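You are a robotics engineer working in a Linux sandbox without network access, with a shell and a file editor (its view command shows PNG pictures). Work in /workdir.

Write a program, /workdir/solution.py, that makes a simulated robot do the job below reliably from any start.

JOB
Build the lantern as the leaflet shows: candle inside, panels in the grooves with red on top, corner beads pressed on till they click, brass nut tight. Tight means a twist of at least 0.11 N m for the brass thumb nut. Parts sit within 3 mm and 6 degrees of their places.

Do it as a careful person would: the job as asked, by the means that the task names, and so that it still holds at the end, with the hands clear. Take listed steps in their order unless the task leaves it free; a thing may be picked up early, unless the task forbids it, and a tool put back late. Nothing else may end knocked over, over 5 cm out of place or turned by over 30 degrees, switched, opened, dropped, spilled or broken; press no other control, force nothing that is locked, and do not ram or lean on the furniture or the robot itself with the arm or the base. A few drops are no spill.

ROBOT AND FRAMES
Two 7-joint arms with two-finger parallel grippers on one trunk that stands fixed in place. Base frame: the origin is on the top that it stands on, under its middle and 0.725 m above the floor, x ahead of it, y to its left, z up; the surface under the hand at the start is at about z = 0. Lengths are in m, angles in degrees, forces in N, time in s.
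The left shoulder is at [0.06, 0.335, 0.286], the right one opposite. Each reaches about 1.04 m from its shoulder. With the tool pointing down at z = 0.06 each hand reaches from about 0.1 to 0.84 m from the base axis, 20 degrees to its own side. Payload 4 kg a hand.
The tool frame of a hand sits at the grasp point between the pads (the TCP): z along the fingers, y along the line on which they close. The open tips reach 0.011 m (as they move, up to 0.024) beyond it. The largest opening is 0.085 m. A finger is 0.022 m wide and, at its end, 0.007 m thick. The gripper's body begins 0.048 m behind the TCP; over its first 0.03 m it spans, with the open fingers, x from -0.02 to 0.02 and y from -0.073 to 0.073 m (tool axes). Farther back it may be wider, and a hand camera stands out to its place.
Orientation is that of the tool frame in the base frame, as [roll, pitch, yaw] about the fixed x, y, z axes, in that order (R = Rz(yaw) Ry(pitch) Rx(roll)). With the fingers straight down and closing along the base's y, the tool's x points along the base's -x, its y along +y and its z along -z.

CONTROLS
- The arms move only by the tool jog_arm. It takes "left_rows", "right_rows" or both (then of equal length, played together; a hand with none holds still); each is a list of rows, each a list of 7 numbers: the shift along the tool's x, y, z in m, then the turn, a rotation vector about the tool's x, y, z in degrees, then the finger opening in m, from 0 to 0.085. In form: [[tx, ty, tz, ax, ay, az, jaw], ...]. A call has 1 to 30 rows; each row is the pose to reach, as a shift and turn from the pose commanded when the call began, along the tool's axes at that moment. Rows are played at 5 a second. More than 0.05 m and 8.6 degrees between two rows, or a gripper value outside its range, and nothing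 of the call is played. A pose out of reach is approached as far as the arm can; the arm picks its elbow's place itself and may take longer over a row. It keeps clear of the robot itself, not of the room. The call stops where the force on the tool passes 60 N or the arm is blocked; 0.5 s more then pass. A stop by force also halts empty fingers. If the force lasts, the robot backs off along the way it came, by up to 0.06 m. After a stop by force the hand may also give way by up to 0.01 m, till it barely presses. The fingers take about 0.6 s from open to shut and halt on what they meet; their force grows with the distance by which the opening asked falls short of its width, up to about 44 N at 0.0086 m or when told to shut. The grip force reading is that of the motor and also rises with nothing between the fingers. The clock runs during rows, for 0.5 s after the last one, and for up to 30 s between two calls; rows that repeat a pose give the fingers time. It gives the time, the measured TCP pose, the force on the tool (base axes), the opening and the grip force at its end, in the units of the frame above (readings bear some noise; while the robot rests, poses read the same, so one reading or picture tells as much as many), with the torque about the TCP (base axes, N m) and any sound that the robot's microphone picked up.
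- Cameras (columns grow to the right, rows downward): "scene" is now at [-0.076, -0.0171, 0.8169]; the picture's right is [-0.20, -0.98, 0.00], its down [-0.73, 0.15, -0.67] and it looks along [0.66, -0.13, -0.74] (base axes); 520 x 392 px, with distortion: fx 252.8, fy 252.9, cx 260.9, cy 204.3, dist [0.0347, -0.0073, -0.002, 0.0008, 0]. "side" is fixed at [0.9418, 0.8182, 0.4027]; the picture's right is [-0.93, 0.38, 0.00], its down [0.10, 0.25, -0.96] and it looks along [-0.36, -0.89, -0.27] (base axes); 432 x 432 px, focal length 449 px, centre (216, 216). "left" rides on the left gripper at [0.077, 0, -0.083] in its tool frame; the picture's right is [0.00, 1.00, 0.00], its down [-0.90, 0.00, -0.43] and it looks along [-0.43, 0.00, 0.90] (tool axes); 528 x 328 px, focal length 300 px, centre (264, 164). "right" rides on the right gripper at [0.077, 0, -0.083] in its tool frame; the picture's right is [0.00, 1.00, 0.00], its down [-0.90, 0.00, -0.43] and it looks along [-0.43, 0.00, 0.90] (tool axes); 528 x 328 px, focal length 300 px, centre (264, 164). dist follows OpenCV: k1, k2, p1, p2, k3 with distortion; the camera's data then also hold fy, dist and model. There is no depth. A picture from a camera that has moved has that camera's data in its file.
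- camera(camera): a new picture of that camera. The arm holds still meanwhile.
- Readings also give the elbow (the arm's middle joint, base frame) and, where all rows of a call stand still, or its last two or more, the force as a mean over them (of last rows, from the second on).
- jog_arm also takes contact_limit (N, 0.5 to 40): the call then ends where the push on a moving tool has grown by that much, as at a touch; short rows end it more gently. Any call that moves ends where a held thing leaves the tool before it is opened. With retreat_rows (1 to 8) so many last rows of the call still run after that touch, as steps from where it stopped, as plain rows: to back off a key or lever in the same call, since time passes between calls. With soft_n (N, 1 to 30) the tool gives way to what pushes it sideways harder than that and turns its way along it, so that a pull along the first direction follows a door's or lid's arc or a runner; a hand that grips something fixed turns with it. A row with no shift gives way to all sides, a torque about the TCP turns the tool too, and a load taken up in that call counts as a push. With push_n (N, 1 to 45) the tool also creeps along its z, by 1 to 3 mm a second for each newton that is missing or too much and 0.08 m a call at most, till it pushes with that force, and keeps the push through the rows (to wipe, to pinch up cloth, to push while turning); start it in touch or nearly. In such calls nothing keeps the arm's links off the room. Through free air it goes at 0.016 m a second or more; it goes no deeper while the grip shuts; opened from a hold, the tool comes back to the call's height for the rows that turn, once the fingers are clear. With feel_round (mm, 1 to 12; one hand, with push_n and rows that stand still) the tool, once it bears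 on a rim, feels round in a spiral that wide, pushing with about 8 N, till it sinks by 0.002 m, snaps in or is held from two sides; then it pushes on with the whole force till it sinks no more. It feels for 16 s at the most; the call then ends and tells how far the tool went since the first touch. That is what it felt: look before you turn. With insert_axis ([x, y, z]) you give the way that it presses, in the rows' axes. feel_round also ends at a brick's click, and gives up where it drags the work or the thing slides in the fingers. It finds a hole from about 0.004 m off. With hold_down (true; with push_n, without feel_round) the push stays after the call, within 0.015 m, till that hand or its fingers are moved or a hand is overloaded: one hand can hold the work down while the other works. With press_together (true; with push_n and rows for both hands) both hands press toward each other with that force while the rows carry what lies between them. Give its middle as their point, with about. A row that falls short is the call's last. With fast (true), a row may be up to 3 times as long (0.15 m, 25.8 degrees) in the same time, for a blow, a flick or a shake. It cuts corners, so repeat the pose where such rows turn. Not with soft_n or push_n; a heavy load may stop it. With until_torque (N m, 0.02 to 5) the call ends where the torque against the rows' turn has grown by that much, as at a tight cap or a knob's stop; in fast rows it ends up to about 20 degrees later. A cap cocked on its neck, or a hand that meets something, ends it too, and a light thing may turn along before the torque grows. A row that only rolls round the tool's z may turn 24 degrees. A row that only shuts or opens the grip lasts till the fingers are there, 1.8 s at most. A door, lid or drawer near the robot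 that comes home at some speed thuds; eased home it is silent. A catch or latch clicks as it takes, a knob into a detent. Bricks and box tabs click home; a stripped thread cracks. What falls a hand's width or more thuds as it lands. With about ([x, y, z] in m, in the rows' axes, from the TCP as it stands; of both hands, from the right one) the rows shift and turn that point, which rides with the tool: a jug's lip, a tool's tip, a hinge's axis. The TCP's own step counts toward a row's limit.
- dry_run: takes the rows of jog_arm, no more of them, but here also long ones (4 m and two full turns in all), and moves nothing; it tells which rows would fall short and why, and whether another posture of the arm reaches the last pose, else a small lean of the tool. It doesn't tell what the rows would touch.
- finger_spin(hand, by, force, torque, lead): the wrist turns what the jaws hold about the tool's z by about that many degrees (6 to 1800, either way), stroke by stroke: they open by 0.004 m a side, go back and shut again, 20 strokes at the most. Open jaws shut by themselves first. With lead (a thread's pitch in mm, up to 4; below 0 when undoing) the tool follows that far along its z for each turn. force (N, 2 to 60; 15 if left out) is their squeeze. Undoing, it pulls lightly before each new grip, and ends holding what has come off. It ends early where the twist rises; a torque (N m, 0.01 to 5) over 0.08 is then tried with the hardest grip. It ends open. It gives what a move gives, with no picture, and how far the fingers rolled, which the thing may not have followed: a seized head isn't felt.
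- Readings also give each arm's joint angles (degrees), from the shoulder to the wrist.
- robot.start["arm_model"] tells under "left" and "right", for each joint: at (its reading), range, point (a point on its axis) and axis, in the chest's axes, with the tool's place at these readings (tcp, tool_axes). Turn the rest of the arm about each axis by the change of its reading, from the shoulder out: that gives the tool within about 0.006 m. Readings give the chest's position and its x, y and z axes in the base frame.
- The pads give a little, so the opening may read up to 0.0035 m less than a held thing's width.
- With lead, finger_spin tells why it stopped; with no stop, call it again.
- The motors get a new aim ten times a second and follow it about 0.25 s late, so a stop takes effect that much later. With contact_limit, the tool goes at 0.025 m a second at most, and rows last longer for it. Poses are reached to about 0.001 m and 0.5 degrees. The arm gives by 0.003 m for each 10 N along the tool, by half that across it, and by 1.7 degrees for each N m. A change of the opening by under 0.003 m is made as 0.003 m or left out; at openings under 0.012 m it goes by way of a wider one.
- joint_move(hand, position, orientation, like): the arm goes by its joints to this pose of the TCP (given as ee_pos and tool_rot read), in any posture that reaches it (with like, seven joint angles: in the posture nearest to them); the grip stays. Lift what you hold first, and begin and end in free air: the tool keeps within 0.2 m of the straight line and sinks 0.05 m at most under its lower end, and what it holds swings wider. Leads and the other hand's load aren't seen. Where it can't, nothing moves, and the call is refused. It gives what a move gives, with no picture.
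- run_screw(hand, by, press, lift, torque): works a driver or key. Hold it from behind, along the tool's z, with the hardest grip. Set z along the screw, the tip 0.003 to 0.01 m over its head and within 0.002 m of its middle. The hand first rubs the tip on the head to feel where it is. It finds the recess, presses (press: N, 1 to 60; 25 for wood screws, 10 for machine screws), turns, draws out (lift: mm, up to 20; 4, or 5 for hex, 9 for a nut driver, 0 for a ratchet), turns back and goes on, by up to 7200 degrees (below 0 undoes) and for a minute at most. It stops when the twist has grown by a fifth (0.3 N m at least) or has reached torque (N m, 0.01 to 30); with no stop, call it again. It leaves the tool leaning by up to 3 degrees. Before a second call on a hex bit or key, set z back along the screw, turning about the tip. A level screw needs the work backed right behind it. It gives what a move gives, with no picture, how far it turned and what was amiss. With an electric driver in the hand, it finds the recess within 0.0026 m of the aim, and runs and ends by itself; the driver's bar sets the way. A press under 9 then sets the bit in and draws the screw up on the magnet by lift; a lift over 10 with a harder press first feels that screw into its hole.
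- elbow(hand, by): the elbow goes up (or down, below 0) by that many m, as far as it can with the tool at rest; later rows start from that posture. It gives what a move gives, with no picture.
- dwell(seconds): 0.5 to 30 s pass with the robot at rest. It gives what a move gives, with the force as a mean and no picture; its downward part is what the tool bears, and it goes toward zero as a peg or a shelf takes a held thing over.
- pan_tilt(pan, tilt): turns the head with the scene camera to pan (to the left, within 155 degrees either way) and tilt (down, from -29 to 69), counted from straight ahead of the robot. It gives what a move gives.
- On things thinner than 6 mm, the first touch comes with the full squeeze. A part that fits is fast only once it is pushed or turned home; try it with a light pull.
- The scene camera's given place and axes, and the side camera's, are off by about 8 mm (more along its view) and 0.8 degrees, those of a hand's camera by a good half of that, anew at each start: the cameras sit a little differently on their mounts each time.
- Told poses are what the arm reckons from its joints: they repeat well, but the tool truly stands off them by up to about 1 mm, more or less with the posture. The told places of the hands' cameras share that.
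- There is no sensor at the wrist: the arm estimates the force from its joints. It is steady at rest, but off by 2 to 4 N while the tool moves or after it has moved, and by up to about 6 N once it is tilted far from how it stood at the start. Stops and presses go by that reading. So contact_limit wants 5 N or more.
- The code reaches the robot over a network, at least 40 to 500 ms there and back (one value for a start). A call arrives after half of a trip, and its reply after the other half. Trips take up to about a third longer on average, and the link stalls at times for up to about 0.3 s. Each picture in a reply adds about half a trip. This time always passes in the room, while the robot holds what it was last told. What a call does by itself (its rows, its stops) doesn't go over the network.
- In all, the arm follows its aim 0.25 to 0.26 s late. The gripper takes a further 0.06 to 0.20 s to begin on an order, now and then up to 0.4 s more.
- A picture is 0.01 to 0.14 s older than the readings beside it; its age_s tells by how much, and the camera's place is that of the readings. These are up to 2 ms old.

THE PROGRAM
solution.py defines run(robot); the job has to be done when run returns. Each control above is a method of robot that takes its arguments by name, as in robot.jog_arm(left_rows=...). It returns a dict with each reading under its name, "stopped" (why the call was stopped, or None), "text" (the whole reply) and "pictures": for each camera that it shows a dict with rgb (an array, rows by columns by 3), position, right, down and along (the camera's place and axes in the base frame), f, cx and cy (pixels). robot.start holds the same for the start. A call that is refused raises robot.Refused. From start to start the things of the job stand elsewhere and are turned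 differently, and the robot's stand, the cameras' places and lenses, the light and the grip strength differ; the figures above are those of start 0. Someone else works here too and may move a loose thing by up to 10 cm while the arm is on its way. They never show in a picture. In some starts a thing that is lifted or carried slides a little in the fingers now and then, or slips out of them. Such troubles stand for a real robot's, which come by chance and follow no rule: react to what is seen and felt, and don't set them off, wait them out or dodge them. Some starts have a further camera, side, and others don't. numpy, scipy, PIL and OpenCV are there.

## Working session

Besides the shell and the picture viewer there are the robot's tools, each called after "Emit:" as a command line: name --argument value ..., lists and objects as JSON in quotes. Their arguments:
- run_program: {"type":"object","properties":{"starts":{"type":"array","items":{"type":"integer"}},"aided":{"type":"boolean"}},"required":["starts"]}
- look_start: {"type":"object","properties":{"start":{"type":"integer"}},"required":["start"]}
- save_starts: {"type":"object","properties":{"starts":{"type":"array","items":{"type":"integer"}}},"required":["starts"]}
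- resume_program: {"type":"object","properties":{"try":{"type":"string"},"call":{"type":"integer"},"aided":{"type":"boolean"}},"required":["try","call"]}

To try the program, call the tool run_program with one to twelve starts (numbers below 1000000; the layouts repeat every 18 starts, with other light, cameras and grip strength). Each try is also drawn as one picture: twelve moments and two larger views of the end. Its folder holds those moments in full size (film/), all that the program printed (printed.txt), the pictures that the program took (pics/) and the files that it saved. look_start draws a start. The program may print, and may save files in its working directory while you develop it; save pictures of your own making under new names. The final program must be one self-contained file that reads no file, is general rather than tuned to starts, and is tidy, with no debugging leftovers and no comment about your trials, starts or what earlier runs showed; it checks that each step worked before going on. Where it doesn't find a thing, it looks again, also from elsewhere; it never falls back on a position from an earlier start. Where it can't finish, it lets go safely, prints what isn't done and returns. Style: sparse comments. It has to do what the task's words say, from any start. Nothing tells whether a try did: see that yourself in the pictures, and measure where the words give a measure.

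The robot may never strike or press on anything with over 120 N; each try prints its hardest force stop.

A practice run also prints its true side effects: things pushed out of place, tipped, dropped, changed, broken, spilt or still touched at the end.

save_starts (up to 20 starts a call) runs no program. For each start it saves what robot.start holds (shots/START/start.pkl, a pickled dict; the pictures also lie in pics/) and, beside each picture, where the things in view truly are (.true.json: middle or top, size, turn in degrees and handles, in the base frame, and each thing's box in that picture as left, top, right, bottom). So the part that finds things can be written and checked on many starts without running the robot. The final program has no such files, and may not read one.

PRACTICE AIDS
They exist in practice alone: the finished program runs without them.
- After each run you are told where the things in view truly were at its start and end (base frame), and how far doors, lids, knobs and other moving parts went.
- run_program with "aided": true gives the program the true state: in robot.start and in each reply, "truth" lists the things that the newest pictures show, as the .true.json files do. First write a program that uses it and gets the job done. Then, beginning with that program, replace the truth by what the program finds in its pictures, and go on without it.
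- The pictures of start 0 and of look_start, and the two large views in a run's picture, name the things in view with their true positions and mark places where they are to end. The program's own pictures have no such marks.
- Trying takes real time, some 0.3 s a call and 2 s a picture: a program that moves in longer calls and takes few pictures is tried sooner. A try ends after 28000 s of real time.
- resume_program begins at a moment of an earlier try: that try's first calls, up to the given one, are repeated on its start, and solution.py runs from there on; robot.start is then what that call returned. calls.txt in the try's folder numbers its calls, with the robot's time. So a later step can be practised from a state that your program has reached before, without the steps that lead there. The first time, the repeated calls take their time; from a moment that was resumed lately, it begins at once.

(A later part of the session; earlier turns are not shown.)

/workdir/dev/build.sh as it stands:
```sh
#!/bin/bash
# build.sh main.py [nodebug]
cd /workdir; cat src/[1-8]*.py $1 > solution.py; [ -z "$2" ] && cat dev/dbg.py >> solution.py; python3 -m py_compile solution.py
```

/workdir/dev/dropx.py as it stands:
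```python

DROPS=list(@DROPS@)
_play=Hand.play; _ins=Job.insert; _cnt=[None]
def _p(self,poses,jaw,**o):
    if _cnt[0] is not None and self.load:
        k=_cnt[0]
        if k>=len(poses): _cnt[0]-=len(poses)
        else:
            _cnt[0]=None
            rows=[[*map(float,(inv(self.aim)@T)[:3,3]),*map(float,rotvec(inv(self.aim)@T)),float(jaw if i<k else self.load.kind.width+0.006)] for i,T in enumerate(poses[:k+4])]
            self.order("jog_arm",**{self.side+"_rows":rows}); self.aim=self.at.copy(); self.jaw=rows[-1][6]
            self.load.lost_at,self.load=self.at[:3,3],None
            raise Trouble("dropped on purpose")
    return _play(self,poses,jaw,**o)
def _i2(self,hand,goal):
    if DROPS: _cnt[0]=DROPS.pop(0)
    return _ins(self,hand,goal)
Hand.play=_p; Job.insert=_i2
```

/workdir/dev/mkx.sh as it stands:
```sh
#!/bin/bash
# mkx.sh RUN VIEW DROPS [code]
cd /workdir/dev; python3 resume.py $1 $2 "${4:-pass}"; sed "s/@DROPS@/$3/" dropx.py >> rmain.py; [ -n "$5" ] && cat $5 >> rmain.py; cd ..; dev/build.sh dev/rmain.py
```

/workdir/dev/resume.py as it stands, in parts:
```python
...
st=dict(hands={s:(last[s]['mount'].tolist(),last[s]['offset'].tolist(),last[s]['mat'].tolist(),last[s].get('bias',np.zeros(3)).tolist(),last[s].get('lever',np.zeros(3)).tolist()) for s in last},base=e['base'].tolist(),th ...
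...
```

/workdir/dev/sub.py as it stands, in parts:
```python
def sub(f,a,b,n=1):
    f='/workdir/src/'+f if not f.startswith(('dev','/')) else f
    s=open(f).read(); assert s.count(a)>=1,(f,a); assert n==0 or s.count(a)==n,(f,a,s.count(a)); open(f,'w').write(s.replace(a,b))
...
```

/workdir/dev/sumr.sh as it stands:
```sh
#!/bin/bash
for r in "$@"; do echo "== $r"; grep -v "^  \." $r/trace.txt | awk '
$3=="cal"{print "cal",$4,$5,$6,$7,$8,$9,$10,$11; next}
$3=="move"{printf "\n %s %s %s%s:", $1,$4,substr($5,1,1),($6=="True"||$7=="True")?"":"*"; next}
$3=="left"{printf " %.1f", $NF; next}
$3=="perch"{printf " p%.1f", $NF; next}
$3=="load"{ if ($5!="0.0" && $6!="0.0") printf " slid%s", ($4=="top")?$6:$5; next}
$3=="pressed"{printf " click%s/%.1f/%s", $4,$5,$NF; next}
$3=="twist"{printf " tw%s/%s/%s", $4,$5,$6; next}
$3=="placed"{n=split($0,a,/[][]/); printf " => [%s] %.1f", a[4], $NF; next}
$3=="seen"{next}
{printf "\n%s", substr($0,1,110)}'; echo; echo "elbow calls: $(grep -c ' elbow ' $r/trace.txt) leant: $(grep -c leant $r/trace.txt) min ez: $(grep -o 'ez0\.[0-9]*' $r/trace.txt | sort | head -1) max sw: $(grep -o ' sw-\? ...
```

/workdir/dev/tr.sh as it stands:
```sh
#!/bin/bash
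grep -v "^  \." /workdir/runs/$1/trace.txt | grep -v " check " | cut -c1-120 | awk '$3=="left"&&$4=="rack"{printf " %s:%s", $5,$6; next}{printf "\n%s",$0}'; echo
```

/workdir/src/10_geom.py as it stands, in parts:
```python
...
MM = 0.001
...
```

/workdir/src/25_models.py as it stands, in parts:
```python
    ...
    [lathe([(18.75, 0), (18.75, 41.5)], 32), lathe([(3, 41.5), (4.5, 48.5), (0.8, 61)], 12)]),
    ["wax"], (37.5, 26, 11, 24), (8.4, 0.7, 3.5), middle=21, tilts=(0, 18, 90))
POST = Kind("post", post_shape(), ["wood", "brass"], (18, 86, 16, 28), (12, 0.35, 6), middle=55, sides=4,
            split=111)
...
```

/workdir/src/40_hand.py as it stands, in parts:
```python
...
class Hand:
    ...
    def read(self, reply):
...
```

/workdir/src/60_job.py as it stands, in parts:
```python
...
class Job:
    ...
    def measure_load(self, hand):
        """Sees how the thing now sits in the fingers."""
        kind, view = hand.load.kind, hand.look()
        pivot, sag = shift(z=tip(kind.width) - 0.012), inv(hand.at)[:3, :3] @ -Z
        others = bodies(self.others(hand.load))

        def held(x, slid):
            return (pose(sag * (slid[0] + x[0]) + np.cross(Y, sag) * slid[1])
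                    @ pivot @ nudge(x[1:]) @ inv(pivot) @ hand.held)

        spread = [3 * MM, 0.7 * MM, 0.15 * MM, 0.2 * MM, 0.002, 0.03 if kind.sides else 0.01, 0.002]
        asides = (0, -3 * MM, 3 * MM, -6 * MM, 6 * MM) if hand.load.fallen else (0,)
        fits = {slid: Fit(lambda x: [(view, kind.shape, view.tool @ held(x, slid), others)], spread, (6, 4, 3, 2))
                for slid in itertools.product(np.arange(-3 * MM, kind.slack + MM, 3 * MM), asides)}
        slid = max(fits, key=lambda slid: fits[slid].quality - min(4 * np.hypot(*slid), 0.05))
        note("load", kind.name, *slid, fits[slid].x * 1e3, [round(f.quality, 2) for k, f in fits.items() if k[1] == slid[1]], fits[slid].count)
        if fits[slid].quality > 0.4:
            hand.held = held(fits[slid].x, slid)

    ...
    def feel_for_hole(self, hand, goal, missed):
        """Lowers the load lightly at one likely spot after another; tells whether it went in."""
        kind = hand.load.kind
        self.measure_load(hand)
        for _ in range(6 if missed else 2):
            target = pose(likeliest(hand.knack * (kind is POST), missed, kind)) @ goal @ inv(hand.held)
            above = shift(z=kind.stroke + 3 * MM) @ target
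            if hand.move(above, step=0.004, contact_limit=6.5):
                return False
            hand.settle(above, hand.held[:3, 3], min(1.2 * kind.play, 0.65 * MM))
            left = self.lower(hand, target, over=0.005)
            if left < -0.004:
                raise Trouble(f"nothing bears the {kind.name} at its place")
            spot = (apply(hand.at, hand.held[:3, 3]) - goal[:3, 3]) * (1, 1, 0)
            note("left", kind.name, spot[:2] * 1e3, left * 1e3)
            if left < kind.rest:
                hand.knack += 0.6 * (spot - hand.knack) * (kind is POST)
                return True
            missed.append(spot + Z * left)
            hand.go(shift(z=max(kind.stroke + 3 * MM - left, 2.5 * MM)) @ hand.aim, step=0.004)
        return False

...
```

Emit:
run_program --starts '[96,93,99,120,121,122]'

```text
start 96: the program ran to its end; ended at 1041 s after 522 calls; force stops 0; side effects: none; picture: runs/040_start96/film.png
truly, at the start (base frame, m): battery candle middle [0.581, 0.047, 0.04], turned -37.0 degrees; grooved post middle [0.635, 0.105, 0.083], turned 90.0 degrees; grooved post middle [0.635, 0.165, 0.083], turned 90.0 degrees; grooved post middle [0.635, 0.225, 0.083], turned 90.0 degrees; grooved post middle [0.635, 0.285, 0.083], turned 90.0 degrees; red and blue panel middle [0.495, 0.114, 0.063], turned 180.0 degrees; red and blue panel middle [0.495, 0.17, 0.063], turned 180.0 degrees; red and blue panel middle [0.495, 0.226, 0.063], turned 180.0 degrees; red and blue panel middle [0.495, 0.282, 0.063], turned 180.0 degrees; top frame middle [0.49, -0.27, 0.04], turned 90.0 degrees; lantern roof middle [0.496, -0.464, 0.029], turned -143.0 degrees; red corner bead middle [0.617, -0.204, 0.019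], turned -37.0 degrees; red corner bead middle [0.587, -0.268, 0.019], turned -161.0 degrees; red corner bead middle [0.675, -0.396, 0.019], turned -34.0 degrees; red corner bead middle [0.613, -0.451, 0.019], turned 144.0 degrees; brass thumb nut middle [0.592, -0.338, 0.024], turned -167.0 degrees
truly, at the end (base frame, m): battery candle middle [0.55, -0.084, 0.056], turned -66.0 degrees; grooved post middle [0.602, -0.033, 0.085], turned -180.0 degrees; grooved post middle [0.602, -0.137, 0.085], turned -180.0 degrees; grooved post middle [0.498, -0.137, 0.085], turned 90.0 degrees; grooved post middle [0.498, -0.033, 0.085], turned 90.0 degrees; red and blue panel middle [0.549, -0.137, 0.079], turned 179.0 degrees; red and blue panel middle [0.602, -0.086, 0.079], turned -91.0 degrees; red and blue panel middle [0.498, -0.084, 0.079], turned 89.0 degrees; red and blue panel middle [0.551, -0.033, 0.079], turned 179.0 degrees; top frame middle [0.55, -0.085, 0.166], turned 89.0 degrees; lantern roof middle [0.55, -0.085, 0.165], turned -91.0 degrees; red corner bead middle [0.602, -0.033, 0.155], turned -81.0 degrees; red corner bead middle [0.602, -0.137, 0.155], turned -148.0 degrees; red corner bead middle [0.498, -0.137, 0.155], turned -4.0 degrees; red corner bead middle [0.498, -0.033, 0.155], turned 165.0 degrees; brass thumb nut middle [0.55, -0.085, 0.199], turned -179.0 degrees
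the bead is not where it was; looking again

start 93: the program ran to its end; ended at 1081 s after 538 calls; force stops 0; side effects: none; picture: runs/040_start93/film.png
truly, at the start (base frame, m): battery candle middle [0.573, 0.153, 0.04], turned 142.0 degrees; grooved post middle [0.585, 0.205, 0.083], turned 90.0 degrees; grooved post middle [0.585, 0.265, 0.083], turned 90.0 degrees; grooved post middle [0.585, 0.325, 0.083], turned 90.0 degrees; grooved post middle [0.585, 0.385, 0.083], turned 90.0 degrees; red and blue panel middle [0.445, 0.214, 0.063], turned 180.0 degrees; red and blue panel middle [0.445, 0.27, 0.063], turned 180.0 degrees; red and blue panel middle [0.445, 0.326, 0.063], turned 180.0 degrees; red and blue panel middle [0.445, 0.382, 0.063], turned 180.0 degrees; top frame middle [0.436, -0.146, 0.04], turned 5.0 degrees; lantern roof middle [0.424, -0.334, 0.029], turned -134.0 degrees; red corner bead middle [0.563, -0.085, 0.019], turned -114.0 degrees; red corner bead middle [0.623, -0.017, 0.019], turned -48.0 degrees; red corner bead middle [0.63, -0.307, 0.019], turned 108.0 degrees; red corner bead middle [0.617, -0.392, 0.019], turned -10.0 degrees; brass thumb nut middle [0.52, -0.383, 0.024], turned 71.0 degrees
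truly, at the end (base frame, m): battery candle middle [0.5, 0.015, 0.056], turned 157.0 degrees; grooved post middle [0.552, 0.067, 0.085], turned -180.0 degrees; grooved post middle [0.552, -0.037, 0.085], turned -180.0 degrees; grooved post middle [0.448, -0.037, 0.085], turned -180.0 degrees; grooved post middle [0.448, 0.067, 0.085], turned 90.0 degrees; red and blue panel middle [0.499, -0.037, 0.079], turned 179.0 degrees; red and blue panel middle [0.552, 0.014, 0.079], turned 89.0 degrees; red and blue panel middle [0.448, 0.016, 0.079], turned 89.0 degrees; red and blue panel middle [0.501, 0.067, 0.079], turned 179.0 degrees; top frame middle [0.5, 0.015, 0.166], turned -1.0 degrees; lantern roof middle [0.5, 0.015, 0.165], turned -91.0 degrees; red corner bead middle [0.552, -0.037, 0.155], turned -84.0 degrees; red corner bead middle [0.552, 0.067, 0.155], turned -62.0 degrees; red corner bead middle [0.448, -0.037, 0.155], turned 152.0 degrees; red corner bead middle [0.448, 0.067, 0.155], turned 27.0 degrees; brass thumb nut middle [0.5, 0.015, 0.199], turned 44.0 degrees
the top frame is not where it was; looking again

start 99: the program ran to its end; ended at 1222 s after 570 calls; force stops 0; side effects: none; picture: runs/040_start99/film.png
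truly, at the start (base frame, m): battery candle middle [0.699, 0.218, 0.019], turned -95.0 degrees; grooved post middle [0.585, 0.355, 0.083], turned 90.0 degrees; grooved post middle [0.585, 0.415, 0.083], turned 90.0 degrees; grooved post middle [0.585, 0.475, 0.083], turned 90.0 degrees; grooved post middle [0.585, 0.535, 0.083], turned 90.0 degrees; red and blue panel middle [0.445, 0.364, 0.063], turned 180.0 degrees; red and blue panel middle [0.445, 0.42, 0.063], turned 180.0 degrees; red and blue panel middle [0.445, 0.476, 0.063], turned 180.0 degrees; red and blue panel middle [0.445, 0.532, 0.063], turned 180.0 degrees; top frame middle [0.33, 0.26, 0.038], turned -73.0 degrees; lantern roof middle [0.415, -0.122, 0.029], turned 162.0 degrees; red corner bead middle [0.59, 0.015, 0.019], turned 90.0 degrees; red corner bead middle [0.616, -0.185, 0.019], turned -99.0 degrees; red corner bead middle [0.61, -0.222, 0.019], turned -69.0 degrees; red corner bead middle [0.66, 0.119, 0.01], turned 60.0 degrees; brass thumb nut middle [0.632, -0.017, 0.024], turned 78.0 degrees
truly, at the end (base frame, m): battery candle middle [0.501, 0.165, 0.056], turned -79.0 degrees; grooved post middle [0.552, 0.217, 0.085], turned 0.0 degrees; grooved post middle [0.552, 0.113, 0.085], turned 0.0 degrees; grooved post middle [0.448, 0.113, 0.085], turned 0.0 degrees; grooved post middle [0.448, 0.217, 0.085], turned 90.0 degrees; red and blue panel middle [0.499, 0.113, 0.079], turned 179.0 degrees; red and blue panel middle [0.552, 0.164, 0.079], turned 89.0 degrees; red and blue panel middle [0.448, 0.166, 0.079], turned 89.0 degrees; red and blue panel middle [0.501, 0.217, 0.079], turned 179.0 degrees; top frame middle [0.5, 0.165, 0.166], turned -91.0 degrees;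 lantern roof middle [0.5, 0.165, 0.165], turned 179.0 degrees; red corner bead middle [0.552, 0.113, 0.155], turned 90.0 degrees; red corner bead middle [0.448, 0.113, 0.155], turned -114.0 degrees; red corner bead middle [0.448, 0.217, 0.155], turned -38.0 degrees; red corner bead middle [0.552, 0.217, 0.155], turned 45.0 degrees; brass thumb nut middle [0.5, 0.165, 0.199], turned 90.0 degrees

start 120: the program ran to its end; ended at 1518 s after 759 calls; force stops 0; side effects: none; picture: runs/040_start120/film.png
truly, at the start (base frame, m): battery candle middle [0.718, 0.011, 0.034], turned 155.0 degrees; grooved post middle [0.635, 0.105, 0.083], turned 90.0 degrees; grooved post middle [0.635, 0.165, 0.083], turned 90.0 degrees; grooved post middle [0.635, 0.225, 0.083], turned 90.0 degrees; grooved post middle [0.635, 0.285, 0.083], turned 90.0 degrees; red and blue panel middle [0.495, 0.114, 0.063], turned 180.0 degrees; red and blue panel middle [0.495, 0.17, 0.063], turned 180.0 degrees; red and blue panel middle [0.495, 0.226, 0.063], turned 180.0 degrees; red and blue panel middle [0.495, 0.282, 0.063], turned 180.0 degrees; top frame middle [0.49, -0.27, 0.04], turned 90.0 degrees; lantern roof middle [0.424, -0.495, 0.029], turned -77.0 degrees; red corner bead middle [0.6, -0.224, 0.019], turned -90.0 degrees; red corner bead middle [0.578, 0.033, 0.019], turned -7.0 degrees; red corner bead middle [0.68, -0.074, 0.019], turned -74.0 degrees; red corner bead middle [0.606, -0.393, 0.019], turned -174.0 degrees; brass thumb nut middle [0.71, -0.142, 0.019], turned 144.0 degrees
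truly, at the end (base frame, m): battery candle middle [0.548, -0.085, 0.056], turned 34.0 degrees; grooved post middle [0.6, -0.033, 0.085], turned -180.0 degrees; grooved post middle [0.599, -0.137, 0.085], turned -180.0 degrees; grooved post middle [0.495, -0.137, 0.085], turned 90.0 degrees; grooved post middle [0.496, -0.033, 0.085], turned 90.0 degrees; red and blue panel middle [0.547, -0.137, 0.079], turned 179.0 degrees; red and blue panel middle [0.6, -0.086, 0.079], turned -91.0 degrees; red and blue panel middle [0.496, -0.084, 0.079], turned 89.0 degrees; red and blue panel middle [0.549, -0.033, 0.079], turned 179.0 degrees; top frame middle [0.548, -0.085, 0.166], turned 89.0 degrees; lantern roof middle [0.548, -0.085, 0.165], turned -91.0 degrees; red corner bead middle [0.599, -0.137, 0.155], turned -120.0 degrees; red corner bead middle [0.6, -0.033, 0.155], turned -142.0 degrees; red corner bead middle [0.496, -0.137, 0.155], turned -43.0 degrees; red corner bead middle [0.496, -0.033, 0.155], turned -144.0 degrees; brass thumb nut middle [0.548, -0.085, 0.199], turned 31.0 degrees
the candle does not go into its place; looking again
the candle is not where it was; looking again
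the post left the fingers; looking again
the nut left the fingers; looking again

start 121: the program ran to its end; ended at 1206 s after 582 calls; force stops 0; side effects: none; picture: runs/040_start121/film.png
truly, at the start (base frame, m): battery candle middle [0.75, 0.109, 0.019], turned 94.0 degrees; grooved post middle [0.635, 0.205, 0.083], turned 90.0 degrees; grooved post middle [0.635, 0.265, 0.083], turned 90.0 degrees; grooved post middle [0.635, 0.325, 0.083], turned 90.0 degrees; grooved post middle [0.635, 0.385, 0.083], turned 90.0 degrees; red and blue panel middle [0.495, 0.214, 0.063], turned 180.0 degrees; red and blue panel middle [0.495, 0.27, 0.063], turned 180.0 degrees; red and blue panel middle [0.495, 0.326, 0.063], turned 180.0 degrees; red and blue panel middle [0.495, 0.382, 0.063], turned 180.0 degrees; top frame middle [0.49, -0.17, 0.04], turned 90.0 degrees; lantern roof middle [0.497, -0.378, 0.029], turned -4.0 degrees; red corner bead middle [0.64, -0.135, 0.019], turned 90.0 degrees; red corner bead middle [0.678, 0.049, 0.019], turned 111.0 degrees; red corner bead middle [0.589, -0.191, 0.019], turned -73.0 degrees; red corner bead middle [0.556, -0.271, 0.019], turned -30.0 degrees; brass thumb nut middle [0.631, -0.376, 0.024], turned -171.0 degrees
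truly, at the end (base frame, m): battery candle middle [0.55, 0.015, 0.056], turned -124.0 degrees; grooved post middle [0.602, 0.067, 0.085], turned -180.0 degrees; grooved post middle [0.602, -0.037, 0.085], turned -180.0 degrees; grooved post middle [0.498, -0.037, 0.085], turned -180.0 degrees; grooved post middle [0.498, 0.067, 0.085], turned 90.0 degrees; red and blue panel middle [0.549, -0.037, 0.079], turned 179.0 degrees; red and blue panel middle [0.602, 0.014, 0.079], turned 89.0 degrees; red and blue panel middle [0.498, 0.016, 0.079], turned 89.0 degrees; red and blue panel middle [0.551, 0.067, 0.079], turned 179.0 degrees; top frame middle [0.55, 0.015, 0.166], turned 89.0 degrees; lantern roof middle [0.551, 0.014, 0.165], turned -1.0 degrees; red corner bead middle [0.602, -0.037, 0.155], turned 105.0 degrees; red corner bead middle [0.602, 0.067, 0.155], turned 81.0 degrees; red corner bead middle [0.498, -0.037, 0.155], turned -38.0 degrees; red corner bead middle [0.498, 0.067, 0.155], turned 15.0 degrees; brass thumb nut middle [0.55, 0.015, 0.199], turned 167.0 degrees

start 122: the program ran to its end; ended at 1125 s after 539 calls; force stops 0; side effects: none; picture: runs/040_start122/film.png
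truly, at the start (base frame, m): battery candle middle [0.716, 0.09, 0.034], turned -168.0 degrees; grooved post middle [0.635, 0.155, 0.083], turned 90.0 degrees; grooved post middle [0.635, 0.215, 0.083], turned 90.0 degrees; grooved post middle [0.635, 0.275, 0.083], turned 90.0 degrees; grooved post middle [0.635, 0.335, 0.083], turned 90.0 degrees; red and blue panel middle [0.495, 0.164, 0.063], turned 180.0 degrees; red and blue panel middle [0.495, 0.22, 0.063], turned 180.0 degrees; red and blue panel middle [0.495, 0.276, 0.063], turned 180.0 degrees; red and blue panel middle [0.495, 0.332, 0.063], turned 180.0 degrees; top frame middle [0.472, -0.231, 0.04], turned -85.0 degrees; lantern roof middle [0.444, -0.434, 0.029], turned -147.0 degrees; red corner bead middle [0.651, -0.094, 0.019], turned 4.0 degrees; red corner bead middle [0.609, -0.224, 0.019], turned -139.0 degrees; red corner bead middle [0.672, -0.17, 0.019], turned 122.0 degrees; red corner bead middle [0.572, -0.439, 0.019], turned 161.0 degrees; brass thumb nut middle [0.583, -0.305, 0.024], turned 50.0 degrees
truly, at the end (base frame, m): battery candle middle [0.55, -0.035, 0.056], turned -153.0 degrees; grooved post middle [0.602, 0.017, 0.085], turned -180.0 degrees; grooved post middle [0.602, -0.087, 0.085], turned -180.0 degrees; grooved post middle [0.498, -0.087, 0.085], turned -180.0 degrees; grooved post middle [0.498, 0.017, 0.085], turned 90.0 degrees; red and blue panel middle [0.549, -0.087, 0.079], turned 179.0 degrees; red and blue panel middle [0.602, -0.036, 0.079], turned 89.0 degrees; red and blue panel middle [0.498, -0.034, 0.079], turned 89.0 degrees; red and blue panel middle [0.551, 0.017, 0.079], turned 179.0 degrees; top frame middle [0.55, -0.035, 0.166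], turned -91.0 degrees; lantern roof middle [0.55, -0.035, 0.165], turned 179.0 degrees; red corner bead middle [0.498, -0.087, 0.155], turned 14.0 degrees; red corner bead middle [0.602, -0.087, 0.155], turned -125.0 degrees; red corner bead middle [0.602, 0.017, 0.155], turned 137.0 degrees; red corner bead middle [0.498, 0.017, 0.155], turned -139.0 degrees; brass thumb nut middle [0.55, -0.035, 0.199], turned 29.0 degrees
```

```bash
cd /workdir; cp -r src dev/src_040; for s in 96 93 99 121 122; do dev/sumr.sh runs/040_start$s | grep -E "==|bead|nut|elbow" | cut -c1-170; done; dev/sumr.sh runs/040_start120 | grep -v " check \| base " | cut -c1-200
```

```text
== runs/040_start96
 #338 bead r: 1.9 click1/0.0/15.8]
 #364 bead r: 1.6 click1/-0.1/18.4]
 #389 bead r: slid0.003 1.7 click1/-0.1/17.8]
the bead is not where it was; looking again
#432 v98 fallen bead 0.119 [540.4 -68.3 139.6] 133.897
 #444 bead r: slid0.003 1.3 click1/0.0/]
 #495 nut r: 6.7 tw0.12/0.36/0.11 => [-0.4  0.4  0.4] 0.0
elbow calls: 8 leant: 0 min ez: ez0.50 max sw: 31
== runs/040_start93
 #370 bead l: 2.1 click1/0.1/16.4]
 #400 bead r: 1.0 click1/1.0/15.9]
 #428 bead r: slid0.003 1.8 click1/1.2/15.9]
 #456 bead r: 0.8 click1/1.1/16.2]
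 #510 nut r: 6.9 tw-0.04/0.22/-0.05 => [0.1 0.2 1.5] 0.0
elbow calls: 7 leant: 0 min ez: ez0.44 max sw: 28
== runs/040_start99
 #394 bead l: 2.3 click1/1.3/13.8]
 #422 bead l: slid-0.003 1.2 click1/1.2/15.4]
 #452 bead r: 1.6 click1/0.6/17.4]
 #483 bead r: 1.1 click1/0.6/13.4]
 #541 nut l: 6.6 tw-0.03/0.23/-0.11 => [-0.2 -0.5  1.1] 0.0
elbow calls: 16 leant: 0 min ez: ez0.45 max sw: 35
== runs/040_start121
 #419 bead l: slid0.003 2.3 click1/0.5/14.7]
 #450 bead r: slid0.006 1.5 click1/0.9/15.8]
 #477 bead r: slid0.003 1.5 click1/0.8/]
 #502 bead r: 2.0 click1/0.7/17.6]
 #552 nut r: 6.6 tw-0.04/0.21/-0.1 => [0.2 0.2 1.1] 0.0
elbow calls: 16 leant: 0 min ez: ez0.43 max sw: 34
== runs/040_start122
 #65 bead r: slid0.003 => [-0.   0.1 -1.3] 0.0
 #371 bead r: 2.9 click1/0.9/18.2]
 #399 bead r: 1.9 click1/0.8/17.9]
 #431 bead r: slid0.003 2.1 click1/0.8/14.6]
 #458 bead r: 1.8 click1/0.7/16.6]
 #509 nut r: 6.8 tw0.01/0.36/0.07 => [-0.2  0.3  1.1] 0.0
elbow calls: 8 leant: 0 min ez: ez0.47 max sw: 30
== runs/040_start120
cal right 0.895 10 [549.4 -84.9 24.3] 0.06 [-3.1
cal left 0.866 10 [550.1 -85. 24.8] -0.089 [

 #64 candle l: slid-0.003 4.1 4.2 slid-0.003 5.4 5.5 11.9 5.7 5.4 5.7 12.3 12.2 11.9 12.4 12.2 4.8
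the candle does not go into its place; looking again slid0.003
the candle is not where it was; looking again
#177 v37 landed 0.0
#177 v37 fallen candle 0.129 [633.   53.1  82.1] 2.241
#177 v37 fallen candle 0.151 [633.4  54.3  80.2] 16.054
 #188 candle r*:
 #210 candle r*:
 #234 candle r: slid0.003 1.7 => [0.2 0.2 1.2] 0.0
 #259 post l: 1.3 => [-0.1 -0.2  1.3] 0.2
 #285 post l: 1.6 => [ 0.  -0.6  1.4] 0.2
 #312 post l: 1.2 => [-0.  -0.3  1.2] 0.3
 #338 post l: 0.0
#355 v78 landed 0.132
#355 v78 fallen post 0.144 [632.  268.2  56. ] 95.291
 #367 post l: 1.1 => [-0.1 -0.5  1.1] 0.2
 #393 panel r: p1.8 4.4 => [-0.  -0.3  1.3] 0.2
 #424 panel r: p1.5 0.2 => [-0.   0.   1.3] 0.1
 #457 panel l: p1.4 0.0 => [ 0.1 -0.5  1. ] 0.5
 #489 panel l: p0.9 0.1 => [ 0.1 -0.5  0.5] 0.3
 #518 top f: 0.5 => [0.2 0.6 0.6] 0.2
 #546 bead r: 3.2 click1/0.3/16.7]
 #579 bead r: slid0.006 1.8 click1/0.3/15.6]
 #607 bead r: 3.0 click1/0.7/14.6]
 #630 bead r: slid0.003 2.4 click1/0.4/15.7]
 #655 roof r: 1.8 => [0.8 0.1 1.5] 0.6
 #679 nut r*: 0.0
#696 v141 landed 0.018
#696 v141 fallen nut 0.595 [ 609.1 -230.    22.9] 22.595
 #708 nut r*:
 #735 nut r: 7.0 tw-0.12/0.23/-0.05 => [-0.  -0.1  1.7] 0.0
elbow calls: 22 leant: 0 min ez: ez0.34 max sw: 63
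```

```bash
cd /workdir; grep -v "^  \." runs/040_start120/trace.txt | sed -n '3,45p' | cut -c1-190; grep -E "ez0\.3|sw-?[456][0-9]" runs/040_start120/trace.txt | cut -c1-200 | awk 'NR%4==1' | head -12
```

```text
#59 v21 seen candle 0.73 [715.   11.   26.8] 17.52 [0.7, 0.86]
#61 v22 seen candle 0.76 [715.1  11.   26.7] 17.134 [0.68, 0.88, 0.85]
#64 v22 move candle left True True 2.4
#67 v23 load candle -0.003 0 [0.8 0.6 0.  0.  0.2 5.  0.1] [0.51, 0.47, 0.45, 0.45, 0.43, 0.26, 0.26, 0.23, 0.21, 0.22] 64
#69 v23 left candle [-0.2 -0. ] 4.088
#72 v23 left candle [ 0.8 -0.3] 4.188
#75 v24 load candle -0.003 0 [1.7 0.4 0.1 0.  0.1 0.7 0.1] [0.56, 0.53, 0.53, 0.52, 0.51, 0.28, 0.21, 0.17, 0.23, 0.25] 66
#79 v24 left candle [0.2 0.3] 5.383
#82 v24 left candle [-0.4  0. ] 5.483
#87 v24 left candle [-0.1 -1.2] 11.883
#93 v24 left candle [0.2 0.7] 5.683
#99 v24 left candle [-1.   0.6] 5.383
#105 v24 left candle [-1.9 -1. ] 5.683
#108 v25 load candle 0.0 0 [ 0.6  0.   0.1  0.  -0.  -0.   0. ] [0.6, 0.59, 0.55, 0.55, 0.55, 0.31, 0.21, 0.21, 0.24, 0.25] 66
#114 v25 left candle [-0.1  1. ] 12.251
#119 v25 left candle [1.  0.4] 12.151
#124 v25 left candle [ 0.2 -1.4] 11.851
#130 v25 left candle [ 2.2 -2.4] 12.351
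#133 v25 left candle [ 2.4 -0.9] 12.151
#136 v25 left candle [-1.5 -0.7] 4.751
the candle does not go into its place; looking again
#143 v26 load candle 0.003 0 [-1.5 -0.5  0.  -0.   0.1 -0.2  0.1] [0.45, 0.58, 0.6, 0.31, 0.25, 0.21, 0.18, 0.18, 0.1, 0.1] 64
#156 v29 base 0.874 514 [-2.2  0.1] 0.042
#161 v31 seen candle 0.13 [686.   25.1  27.6] 90.177 [0.16, 0.18]
the candle is not where it was; looking again
#177 v37 base 0.884 1040 [-0.1  0. ] -0.081
#177 v37 landed 0.0
#177 v37 fallen candle 0.129 [633.   53.1  82.1] 2.241
#177 v37 fallen candle 0.151 [633.4  54.3  80.2] 16.054
#183 v39 seen candle 0.79 [727.7  20.8  20.2] 88.681 [0.81, 0.83]
#185 v40 seen candle 0.81 [727.6  21.1  20.3] 89.338 [0.8, 0.88, 0.81]
#188 v40 move candle right False False 9.9
#192 v41 load candle 0.0 0 [ 1.2 -0.1 -0.   0.  -0.  -0.6  0. ] [0.65, 0.66, 0.66, 0.67, 0.65, 0.23, 0.22, 0.21, 0.21, 0.21] 106
#205 v43 seen candle 0.77 [ 643.7 -324.4   30.2] 89.405 [0.75, 0.85]
#207 v44 seen candle 0.68 [ 643.9 -324.4   30.2] 89.406 [0.79, 0.8, 0.5]
#210 v44 move candle right False False 4.5
#218 v45 load candle 0.0 0 [-2.1 -0.3 -0.   0.  -0.1 -1.8  0.1] [0.61, 0.6, 0.45, 0.36, 0.29, 0.26, 0.19, 0.18, 0.2, 0.17] 102
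#229 v47 seen candle 0.7 [ 641.  -323.9   31.1] 0.0 [0.71, 0.75]
#231 v48 seen candle 0.71 [ 641.  -323.8   31.2] 0.0 [0.73, 0.74, 0.72]
#234 v48 move candle right True True 0.1
#237 v49 load candle 0.003 0 [-3.  -0.2  0.  -0.  -0.1  0.1 -0. ] [0.65, 0.64, 0.69, 0.4, 0.37, 0.32, 0.3, 0.32, 0.31, 0.26] 95
#239 v49 left candle [0.1 0.1] 1.651
#246 v51 seen candle 0.66 [547.8 -84.6  47.2] 0.0 [0.7, 0.71]
  .144 15 t237.7 l at [694.8,28.1,92.8] [-165.6,-9.1,174.1] F[-0.4,-0.9,0.1] o37.6 j[18,81,-20,4,4,101,163] sw38 ez0.35 ['left hand out of reach,approached as far as the arm can: row 3 (row 3: joint 4
  .149 6 t246.3 l at [693.8,26.7,232.0] [-163.3,-3.1,173.9] F[-0.6,0.3,-0.5] o49.2 j[18,70,-15,1,-3,107,162] sw54 ez0.43 ['left hand out of reach,approached as far as the arm can: row 3 (row 3: joint 
  .708 1 t1249.2 r at [606.5,-245.3,36.0] [179.9,-50.4,81.2] F[-0.5,-0.8,-1.1] o24.8 j[-46,77,-58,87,10,41,92] sw-57 ez0.38  
```

View /workdir/runs/040_start120/film.png

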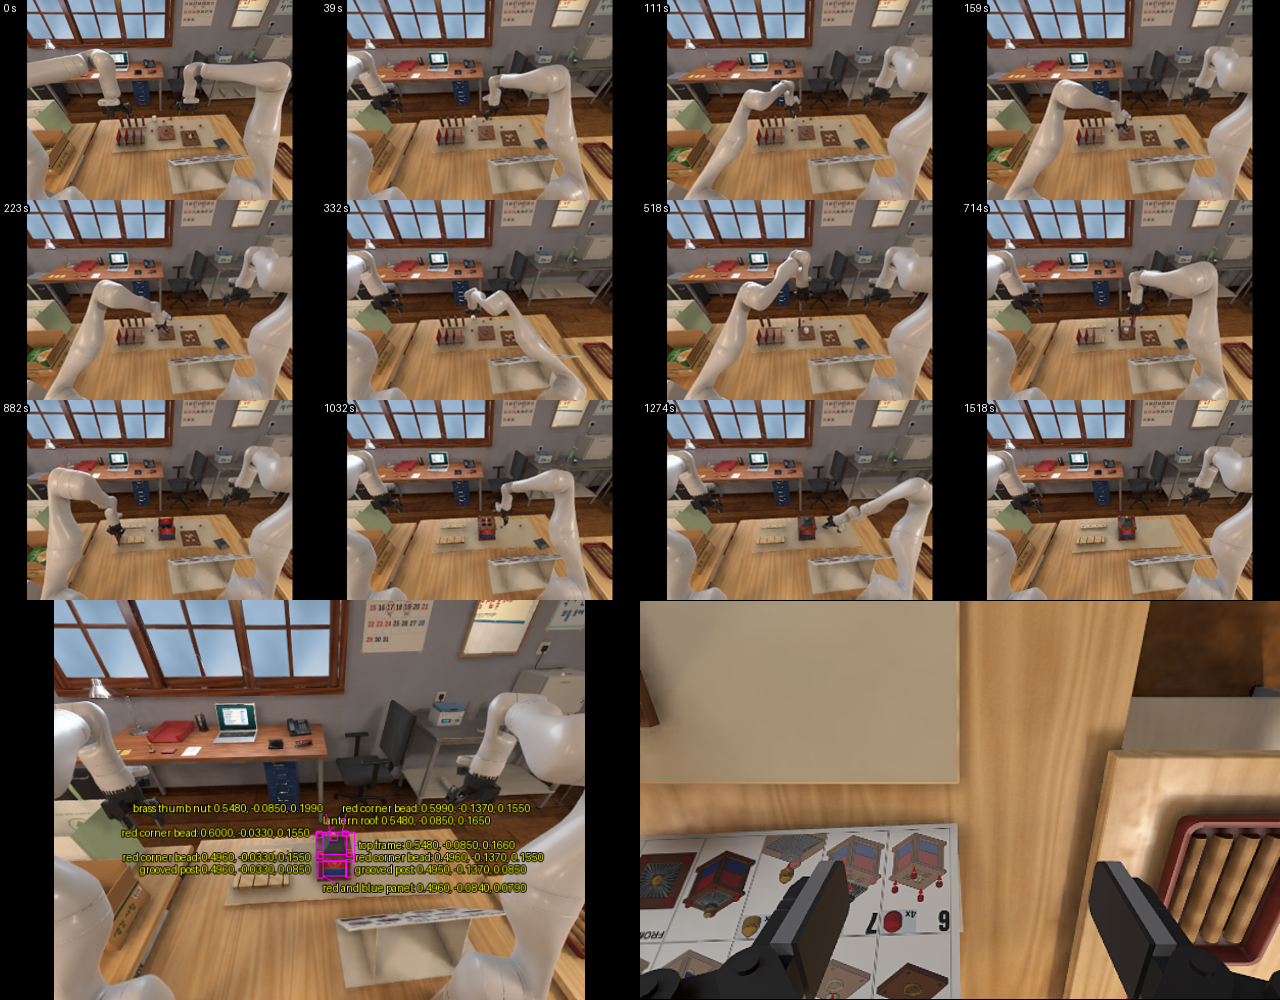

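```bash
cd /workdir/dev; python3 - <<'E'
from sub import *
sub('60_job.py','''        slid = max(fits, key=lambda slid: fits[slid].quality - min(4 * np.hypot(*slid), 0.05))
''','''        # A thing slides down in the fingers rather than up.
        doubt = lambda slid, sunk: min(4 * np.hypot(sunk, slid[1]), 0.05) + 25 * max(-sunk - 0.5 * MM, 0)
        slid = max(fits, key=lambda slid: fits[slid].quality - doubt(slid, slid[0] + fits[slid].x[0]))
''')
sub('60_job.py','''            if left < kind.rest:
                hand.knack += 0.6 * (spot - hand.knack) * (kind is POST)
                return True
            missed.append(spot + Z * left)
''','''            if left < kind.rest or any(hand.at[2, 3] < height - 0.75 * kind.stroke for *_, height in missed):
                hand.knack += 0.6 * (spot - hand.knack) * (kind is POST)
                return True
            missed.append(spot + Z * hand.at[2, 3])
''')
sub('25_models.py','(8.4, 0.7, 3.5)','(8.4, 0.7, 4.8)')
E
cd ../runs; for f in */trace.txt; do grep -B1 "left the fingers" $f | grep "^  \." | sed "s|^|${f%/trace.txt} |" | awk '{print $1,$2,$3,$5,$7,$10}' | while read l; do n=$(echo $l | awk '{print substr($2,2)}'); m=$(grep -E "^#[0-9]+ v[0-9]+ move" $f | awk -v n=$n '{c=substr($1,2)+0; if(c<n){k=$4;cc=c}} END{print k, n-cc}'); echo "$l  $m"; done; done | cut -c1-120
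```

```text
016_start37 .542 3 r [709.6,-326.2,62.6] o23.8  nut 1
016_start41 .452 30 r [555.5,-243.1,60.5] o0.0  bead 2
018_start48 .337 3 r [602.2,-86.9,275.2] o0.0  panel 4
019_start48 .11 1 r [602.4,-87.7,275.1] o0.0   11
021_start54 .116 14 l [623.3,115.7,315.8] o0.0  post 2
021_start55 .771 3 r [709.9,-324.2,62.9] o23.5  nut 1
021_start56 .256 16 r [494.5,169.2,249.5] o0.0  panel 2
022_start54 .69 18 l [559.2,107.6,183.1] o0.0  post 2
024_start83 .146 11 l [584.3,190.0,219.3] o0.0  post 2
024_start88 .384 11 r [615.5,-113.2,207.8] o0.0  bead 2
024_start88 .542 20 r [447.2,-418.6,201.8] o0.0  roof 2
028_start69 .429 10 r [557.0,-140.8,233.9] o0.0  top 2
028_start69 .618 16 r [496.6,-136.4,278.8] o0.0  roof 2
040_start120 .340 16 l [612.1,233.0,266.0] o0.0  post 2
040_start120 .681 12 r [635.1,-250.1,125.6] o0.0  nut 2
```

```bash
cd /workdir; grep -E "placed|pressed|move" runs/040_start93/trace.txt | cut -c1-60 | paste - - | cut -c1-130; cat dev/resume.py
```

```text
#66 v22 move candle right True True 1.4	#78 v25 placed candle [-0.5  0.4  0.4] [-0.5  0.4  0.4] 0.0
#91 v28 move post left True True 0.1	#108 v31 placed post [-0.1 -0.7  1.1] [-0.1 -0.7  1.1] 0.843
#119 v34 move post left True True 0.1	#140 v37 placed post [-0.3  0.1  0.5] [-0.2 -0.4  0.5] 0.333
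#153 v40 move post left True True 0.2	#169 v43 placed post [ 0.  -0.3  1.2] [ 0.2 -0.5  1.2] 0.158
#180 v46 move post left True True 0.0	#195 v49 placed post [ 0.1 -0.5  1. ] [ 0.2 -0.7  1. ] 0.139
#205 v52 move panel left True True 0.5	#220 v54 placed panel [ 0.1 -0.6  0.8] [-0.  -0.5  0.8] 0.25
#232 v57 move panel left True True 0.3	#251 v59 placed panel [ 0.  -1.   0.5] [-0.8  0.4  0.5] 0.36
#263 v62 move panel left True True 0.3	#281 v64 placed panel [-0.3 -0.2  0.7] [0.  0.5 0.7] 0.287
#293 v67 move panel left True True 0.0	#311 v69 placed panel [-0.  -0.4 -0.1] [ 0.  -0.3 -0.1] 0.12
#343 v80 move top frame right True True 0.0	#355 v83 placed top frame [-0.3  0.1  0.5] [-0.3  0.1  0.5] 
#370 v86 move bead left True True 2.3	#387 v87 pressed 1 0.096 [-3.1  1.8 16.4]
#400 v90 move bead right True True 2.3	#416 v91 pressed 1 0.991 [-2.3 -1.3 15.9]
#428 v94 move bead right True True 0.9	#444 v95 pressed 1 1.191 [-2.1 -0.2 15.9]
#456 v98 move bead right True True 0.9	#472 v99 pressed 1 1.091 [-1.3 -0.7 16.2]
#486 v102 move roof right True True 0.0	#499 v105 placed roof [0.  0.8 1.2] [0.4 0.7 1.2] 0.583
#510 v108 move nut right True True 0.7	#537 v111 placed nut [0.1 0.2 1.5] [0.1 0.2 1.5] 0.0
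"""resume.py RUN VIEW [SKIP] -> dev/rmain.py restoring the state logged with that view"""
from tools import *
H,V=load(sys.argv[1]); k=int(sys.argv[2]); e=V[k].e
last={v.side:v.e for v in V}
if len(last)<2: last={**{v.side:v.e for v in load(os.environ.get('FULL','011'))[1]},**last}
st=dict(hands={s:(last[s]['mount'].tolist(),last[s]['offset'].tolist(),last[s]['mat'].tolist(),last[s].get('bias',np.zeros(3)).tolist(),last[s].get('lever',np.zeros(3)).tolist()) for s in last},base=e['base'].tolist(),things=[(n,T.tolist(),g) for n,T,g in e['things']],active=e['side'])
open('/workdir/dev/rmain.py','w').write(f'''
ST={st!r}
def run(robot):
    job=Job(robot); K={{k.name:k for k in [*KIT,BASE]}}; job.mat=job.base=np.array(ST['base'])
    for h in job.hands:
        h.mount,h.offset,h.mat,h.bias,h.lever=map(np.array,ST['hands'][h.side]); h.read(robot.start); h.aim=h.at.copy(); h.jaw=min(h.opening,.085)
        if h.side==ST['active']: job.active=h
    for n,T,g in ST['things']:
        T=np.array(T); getattr(job,g).append(Thing(K.get(n) or RACKS[POST if T[0,3]>job.base[0,3] else PANEL],T))
    job.todo=leaflet()[len(job.placed):]
    {sys.argv[3] if len(sys.argv)>3 else 'pass'}
    try: job.work(job.todo)
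    except (Trouble,Stuck) as t: print(t)
    job.finish()
''')
print('view',k,'is call',e['call'],'-> resume at call',e['call']-1)
```

```bash
cd /workdir/dev; python3 - <<'E'
s=open('dropx.py').read()
s=s.replace("    if DROPS: _cnt[0]=DROPS.pop(0)\n","    st=self.todo[0]; st.drops=getattr(st,'drops',0)+1\n    if DROPS and st.drops<=int(os.environ.get('PER',PER)): _cnt[0]=DROPS.pop(0)\n").replace("DROPS=list","import os\nPER=1\nDROPS=list")
s=s.replace("    return _ins(self,hand,goal)\n","    try: return _ins(self,hand,goal)\n    finally: _cnt[0]=None\n")
open('dropx.py','w').write(s)
E
./mkx.sh 040_start93 26 "[5,9,12,15]" "job.todo=job.todo[:4]"; sed -n '/#91 v28 move post/,/#108/p' ../runs/040_start93/trace.txt | cut -c1-100 | head -8
```

```text
view 26 is call 82 -> resume at call 81
#91 v28 move post left True True 0.1
  .92 3 t159.6 l at [583.9,205.1,146.2] [179.8,0.0,-89.8] F[-1.3,0.9,-1.0] o17.9 j[15,39,3,80,-2,60,
  .93 11 t162.6 l at [557.4,92.5,221.0] [179.8,-0.1,-16.6] F[-0.3,0.2,-1.4] o17.9 j[36,37,20,71,-12,
  .94 4 t164.1 l at [550.4,68.5,172.2] [179.7,0.0,-0.4] F[-0.3,1.1,-1.2] o17.9 j[40,41,24,75,-17,67,
#95 v29 load post 0.0 0 [-0.4  0.1  0.1 -0.   0.   2.7  0. ] [0.52, 0.58, 0.4, 0.37, 0.31, 0.32, 0.2
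  .96 10 t167.1 l at [550.8,67.1,135.2] [179.8,0.1,-0.4] F[-2.2,0.0,0.1] o17.9 j[40,43,22,78,-17,63,
  .97 1 t167.9 l at [551.0,68.3,135.4] [179.8,0.0,-0.4] F[-1.9,-0.4,0.1] o17.9 j[40,43,22,78,-17,62,
  .98 1 t168.7 l at [550.7,68.2,134.4] [179.8,0.1,-0.4] F[-1.6,0.2,-0.1] o17.9 j[40,43,22,78,-17,62,
```

```bash
cd /workdir/dev; ./mkx.sh 040_start93 26 "[2,5,8,11]" "job.todo=job.todo[:4]"
```

```text
view 26 is call 82 -> resume at call 81
```

Emit:
resume_program --try "040_start93" --call 82

```text
start 93: the program ran to its end; ended at 1425 s after 580 calls; force stops 0; side effects: none; picture: runs/041_start93/film.png
truly, at the start (base frame, m): battery candle middle [0.573, 0.153, 0.04], turned 142.0 degrees; grooved post middle [0.585, 0.205, 0.083], turned 90.0 degrees; grooved post middle [0.585, 0.265, 0.083], turned 90.0 degrees; grooved post middle [0.585, 0.325, 0.083], turned 90.0 degrees; grooved post middle [0.585, 0.385, 0.083], turned 90.0 degrees; red and blue panel middle [0.445, 0.214, 0.063], turned 180.0 degrees; red and blue panel middle [0.445, 0.27, 0.063], turned 180.0 degrees; red and blue panel middle [0.445, 0.326, 0.063], turned 180.0 degrees; red and blue panel middle [0.445, 0.382, 0.063], turned 180.0 degrees; top frame middle [0.436, -0.146, 0.04], turned 5.0 degrees; lantern roof middle [0.424, -0.334, 0.029], turned -134.0 degrees; red corner bead middle [0.563, -0.085, 0.019], turned -114.0 degrees; red corner bead middle [0.623, -0.017, 0.019], turned -48.0 degrees; red corner bead middle [0.63, -0.307, 0.019], turned 108.0 degrees; red corner bead middle [0.617, -0.392, 0.019], turned -10.0 degrees; brass thumb nut middle [0.52, -0.383, 0.024], turned 71.0 degrees
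truly, at the end (base frame, m): battery candle middle [0.5, 0.014, 0.056], turned 156.0 degrees; grooved post middle [0.533, 0.262, 0.018], turned 115.0 degrees; grooved post middle [0.552, 0.067, 0.085], turned 180.0 degrees; grooved post middle [0.552, -0.037, 0.085], turned 0.0 degrees; grooved post middle [0.448, -0.037, 0.085], turned 0.0 degrees; red and blue panel middle [0.445, 0.214, 0.063], turned 180.0 degrees; red and blue panel middle [0.442, 0.271, 0.063], turned -180.0 degrees; red and blue panel middle [0.445, 0.326, 0.063], turned 180.0 degrees; red and blue panel middle [0.445, 0.382, 0.063], turned 180.0 degrees; top frame middle [0.436, -0.146, 0.04], turned 5.0 degrees; lantern roof middle [0.424, -0.334, 0.029], turned -134.0 degrees; red corner bead middle [0.563, -0.085, 0.019], turned -114.0 degrees; red corner bead middle [0.623, -0.017, 0.019], turned -48.0 degrees; red corner bead middle [0.63, -0.307, 0.019], turned 108.0 degrees; red corner bead middle [0.617, -0.392, 0.019], turned -11.0 degrees; brass thumb nut middle [0.52, -0.383, 0.024], turned 71.0 degrees
dropped on purpose; looking again
no grasp reaches the post; looking again
dropped on purpose; looking again
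dropped on purpose; looking again
no grasp reaches the post; looking again
no grasp reaches the post; looking again
no grasp reaches the post; looking again
no grasp reaches the post; looking again
no grasp reaches the post; looking again
no grasp reaches the post; looking again
no grasp reaches the post; looking again
no grasp reaches the post; looking again
no grasp reaches the post; looking again
no grasp reaches the post; looking again
no grasp reaches the post; looking again
no grasp reaches the post; looking again
no grasp reaches the post; looking again
no grasp reaches the post; looking again
the post could not be put in its place
not done: post
```

```bash
cd /workdir; dev/tr.sh 041_start93 | grep -v " load \| base " | awk '$3=="left"{printf " %s", $NF; next}{printf "\n%s",$0}' | cut -c1-150
```

```text
#5 v1 seen post 0.79 [584.4 204.7  79.2] 0.153 [0.76, 0.84]
#7 v2 seen post 0.79 [584.4 204.7  79.1] 0.12 [0.76, 0.83, 0.82]
#10 v2 move post left True True 0.1
dropped on purpose; looking again
#27 v8 landed 0.093
#27 v8 fallen post 0.75 [534.9 257.7  21. ] 89.627
#37 v11 seen post 0.81 [534.8 256.9  19.1] 89.978 [0.81, 0.78, 0.89]
no grasp reaches the post; looking again
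#52 v16 seen post 0.77 [584.2 265.   80. ] 0.108 [0.69, 0.87]
#54 v17 seen post 0.78 [584.3 265.   78.9] 0.021 [0.79, 0.77, 0.85]
#59 v17 move post left True True 0.1 11.152 11.752 11.497 0.497
#88 v21 seen post 0.75 [551.6  66.9  81. ] 0.141 [0.72, 0.82]
#88 v21 placed post [-0.1 -0.3  1. ] [-0.  -0.5  1. ] 0.44
#93 v23 seen post 0.76 [584.3 324.6  79.7] 0.125 [0.77, 0.79]
#95 v24 seen post 0.77 [584.3 324.6  79.9] 0.052 [0.74, 0.81, 0.82]
#98 v24 move post left True True 0.2
dropped on purpose; looking again
#115 v30 landed 0.069
#115 v30 fallen post 0.027 [454.8 235.8  89.1] 135.513
#115 v30 fallen post 0.041 [455.9 208.9  68.2] 162.418
#128 v36 fallen post 0.027 [451.5 254.9  87.3] 115.953
#128 v36 fallen post 0.024 [450.8 253.2  77.5] 99.197
#141 v42 fallen post 0.174 [565.5 269.8  22.8] 92.658
#141 v42 fallen post 0.031 [454.3 254.6  78.8] 82.056
#154 v48 fallen post 0.107 [571.1 277.5  20.2] 92.969
#154 v48 fallen post 0.087 [572.6 278.2  23.7] 92.225
#167 v54 fallen post 0.079 [581.3 290.5  24.7] 85.996
#167 v54 fallen post 0.58 [646.  365.1  20.1] 94.312
#176 v57 seen post 0.78 [649.5 366.2  19. ] 98.665 [0.72, 0.8, 0.83]
#180 v58 seen post 0.76 [649.7 366.4  19. ] 98.733 [0.71, 0.81, 0.83, 0.71]
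#185 v58 move post left False False 14.6
#200 v62 seen post 0.84 [469.5 135.2  18.6] 89.9 [0.8, 0.86, 0.88]
#203 v63 seen post 0.82 [469.5 135.2  18.6] 89.996 [0.8, 0.86, 0.88, 0.61]
#207 v63 move post left True True 9.7 0.866
#225 v66 seen post 0.75 [551.6 -37.2  81. ] 0.112 [0.78, 0.74]
#225 v66 placed post [-0.1 -0.4  1. ] [-0.  -0.6  1. ] 0.138
#230 v68 seen post 0.77 [584.6 384.1  78.7] 0.017 [0.82, 0.75]
#232 v69 seen post 0.76 [584.6 384.1  78.6] 0.018 [0.81, 0.75, 0.75]
#235 v69 move post left True True 0.0
dropped on purpose; looking again
#246 v72 landed 0.109
#246 v72 fallen post 0.771 [415.9  91.   18.4] 89.445
#254 v75 seen post 0.81 [416.4  90.6  18.7] 89.921 [0.79, 0.77, 0.88]
#258 v76 seen post 0.81 [416.3  90.4  18.6] 89.987 [0.79, 0.76, 0.89, 0.81]
#262 v76 move post right False False 14.0
#277 v80 seen post 0.8 [ 590.1 -184.5   18.5] 90.035 [0.78, 0.76, 0.87]
#281 v81 seen post 0.79 [ 590.1 -184.7   18.4] 90.067 [0.77, 0.75, 0.86, 0.79]
#284 v81 move post right True True 7.1 10.969 10.769 11.267 0.667
#320 v85 seen post 0.64 [448.  -37.1  80.9] 0.168 [0.54, 0.75]
#320 v85 placed post [ 0.4 -0.5  0.9] [ 0.2 -0.3  0.9] 0.168
#329 v88 seen post 0.72 [535.  256.6  19.9] 90.597 [0.7, 0.72, 0.8]
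no grasp reaches the post; looking again
#347 v94 seen post 0.77 [534.9 257.6  19.8] 90.495 [0.75, 0.88, 0.74]
no grasp reaches the post; looking again
#364 v100 seen post 0.81 [534.9 257.3  19.8] 89.965 [0.92, 0.78, 0.77]
no grasp reaches the post; looking again
#383 v106 seen post 0.76 [534.9 257.1  18.4] 89.428 [0.71, 0.8, 0.81]
no grasp reaches the post; looking again
#402 v112 seen post 0.77 [535.1 257.2  20.3] 89.854 [0.74, 0.88, 0.74]
no grasp reaches the post; looking again
#421 v118 seen post 0.76 [535.  257.5  21.7] 90.394 [0.7, 0.87, 0.77]
no grasp reaches the post; looking again
#440 v124 seen post 0.79 [535.1 257.4  19.8] 90.205 [0.75, 0.9, 0.77]
no grasp reaches the post; looking again
#457 v130 seen post 0.77 [534.8 257.6  20.1] 90.091 [0.89, 0.75, 0.7]
no grasp reaches the post; looking again
#476 v136 seen post 0.79 [535.2 257.3  18.8] 90.301 [0.77, 0.88, 0.77]
no grasp reaches the post; looking again
#493 v142 seen post 0.74 [534.7 257.3  17. ] 90.203 [0.69, 0.72, 0.83]
no grasp reaches the post; looking again
#512 v148 seen post 0.76 [535.2 257.2  18.6] 90.239 [0.74, 0.88, 0.73]
no grasp reaches the post; looking again
#531 v154 seen post 0.78 [535.1 257.4  18.6] 89.932 [0.73, 0.87, 0.8]
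no grasp reaches the post; looking again
#550 v160 seen post 0.78 [534.9 257.3  19.2] 89.712 [0.75, 0.89, 0.75]
no grasp reaches the post; looking again
#569 v166 seen post 0.8 [534.8 257.4  19.1] 90.201 [0.79, 0.89, 0.76]
no grasp reaches the post; looking again
the post could not be put in its place
not done: post
```

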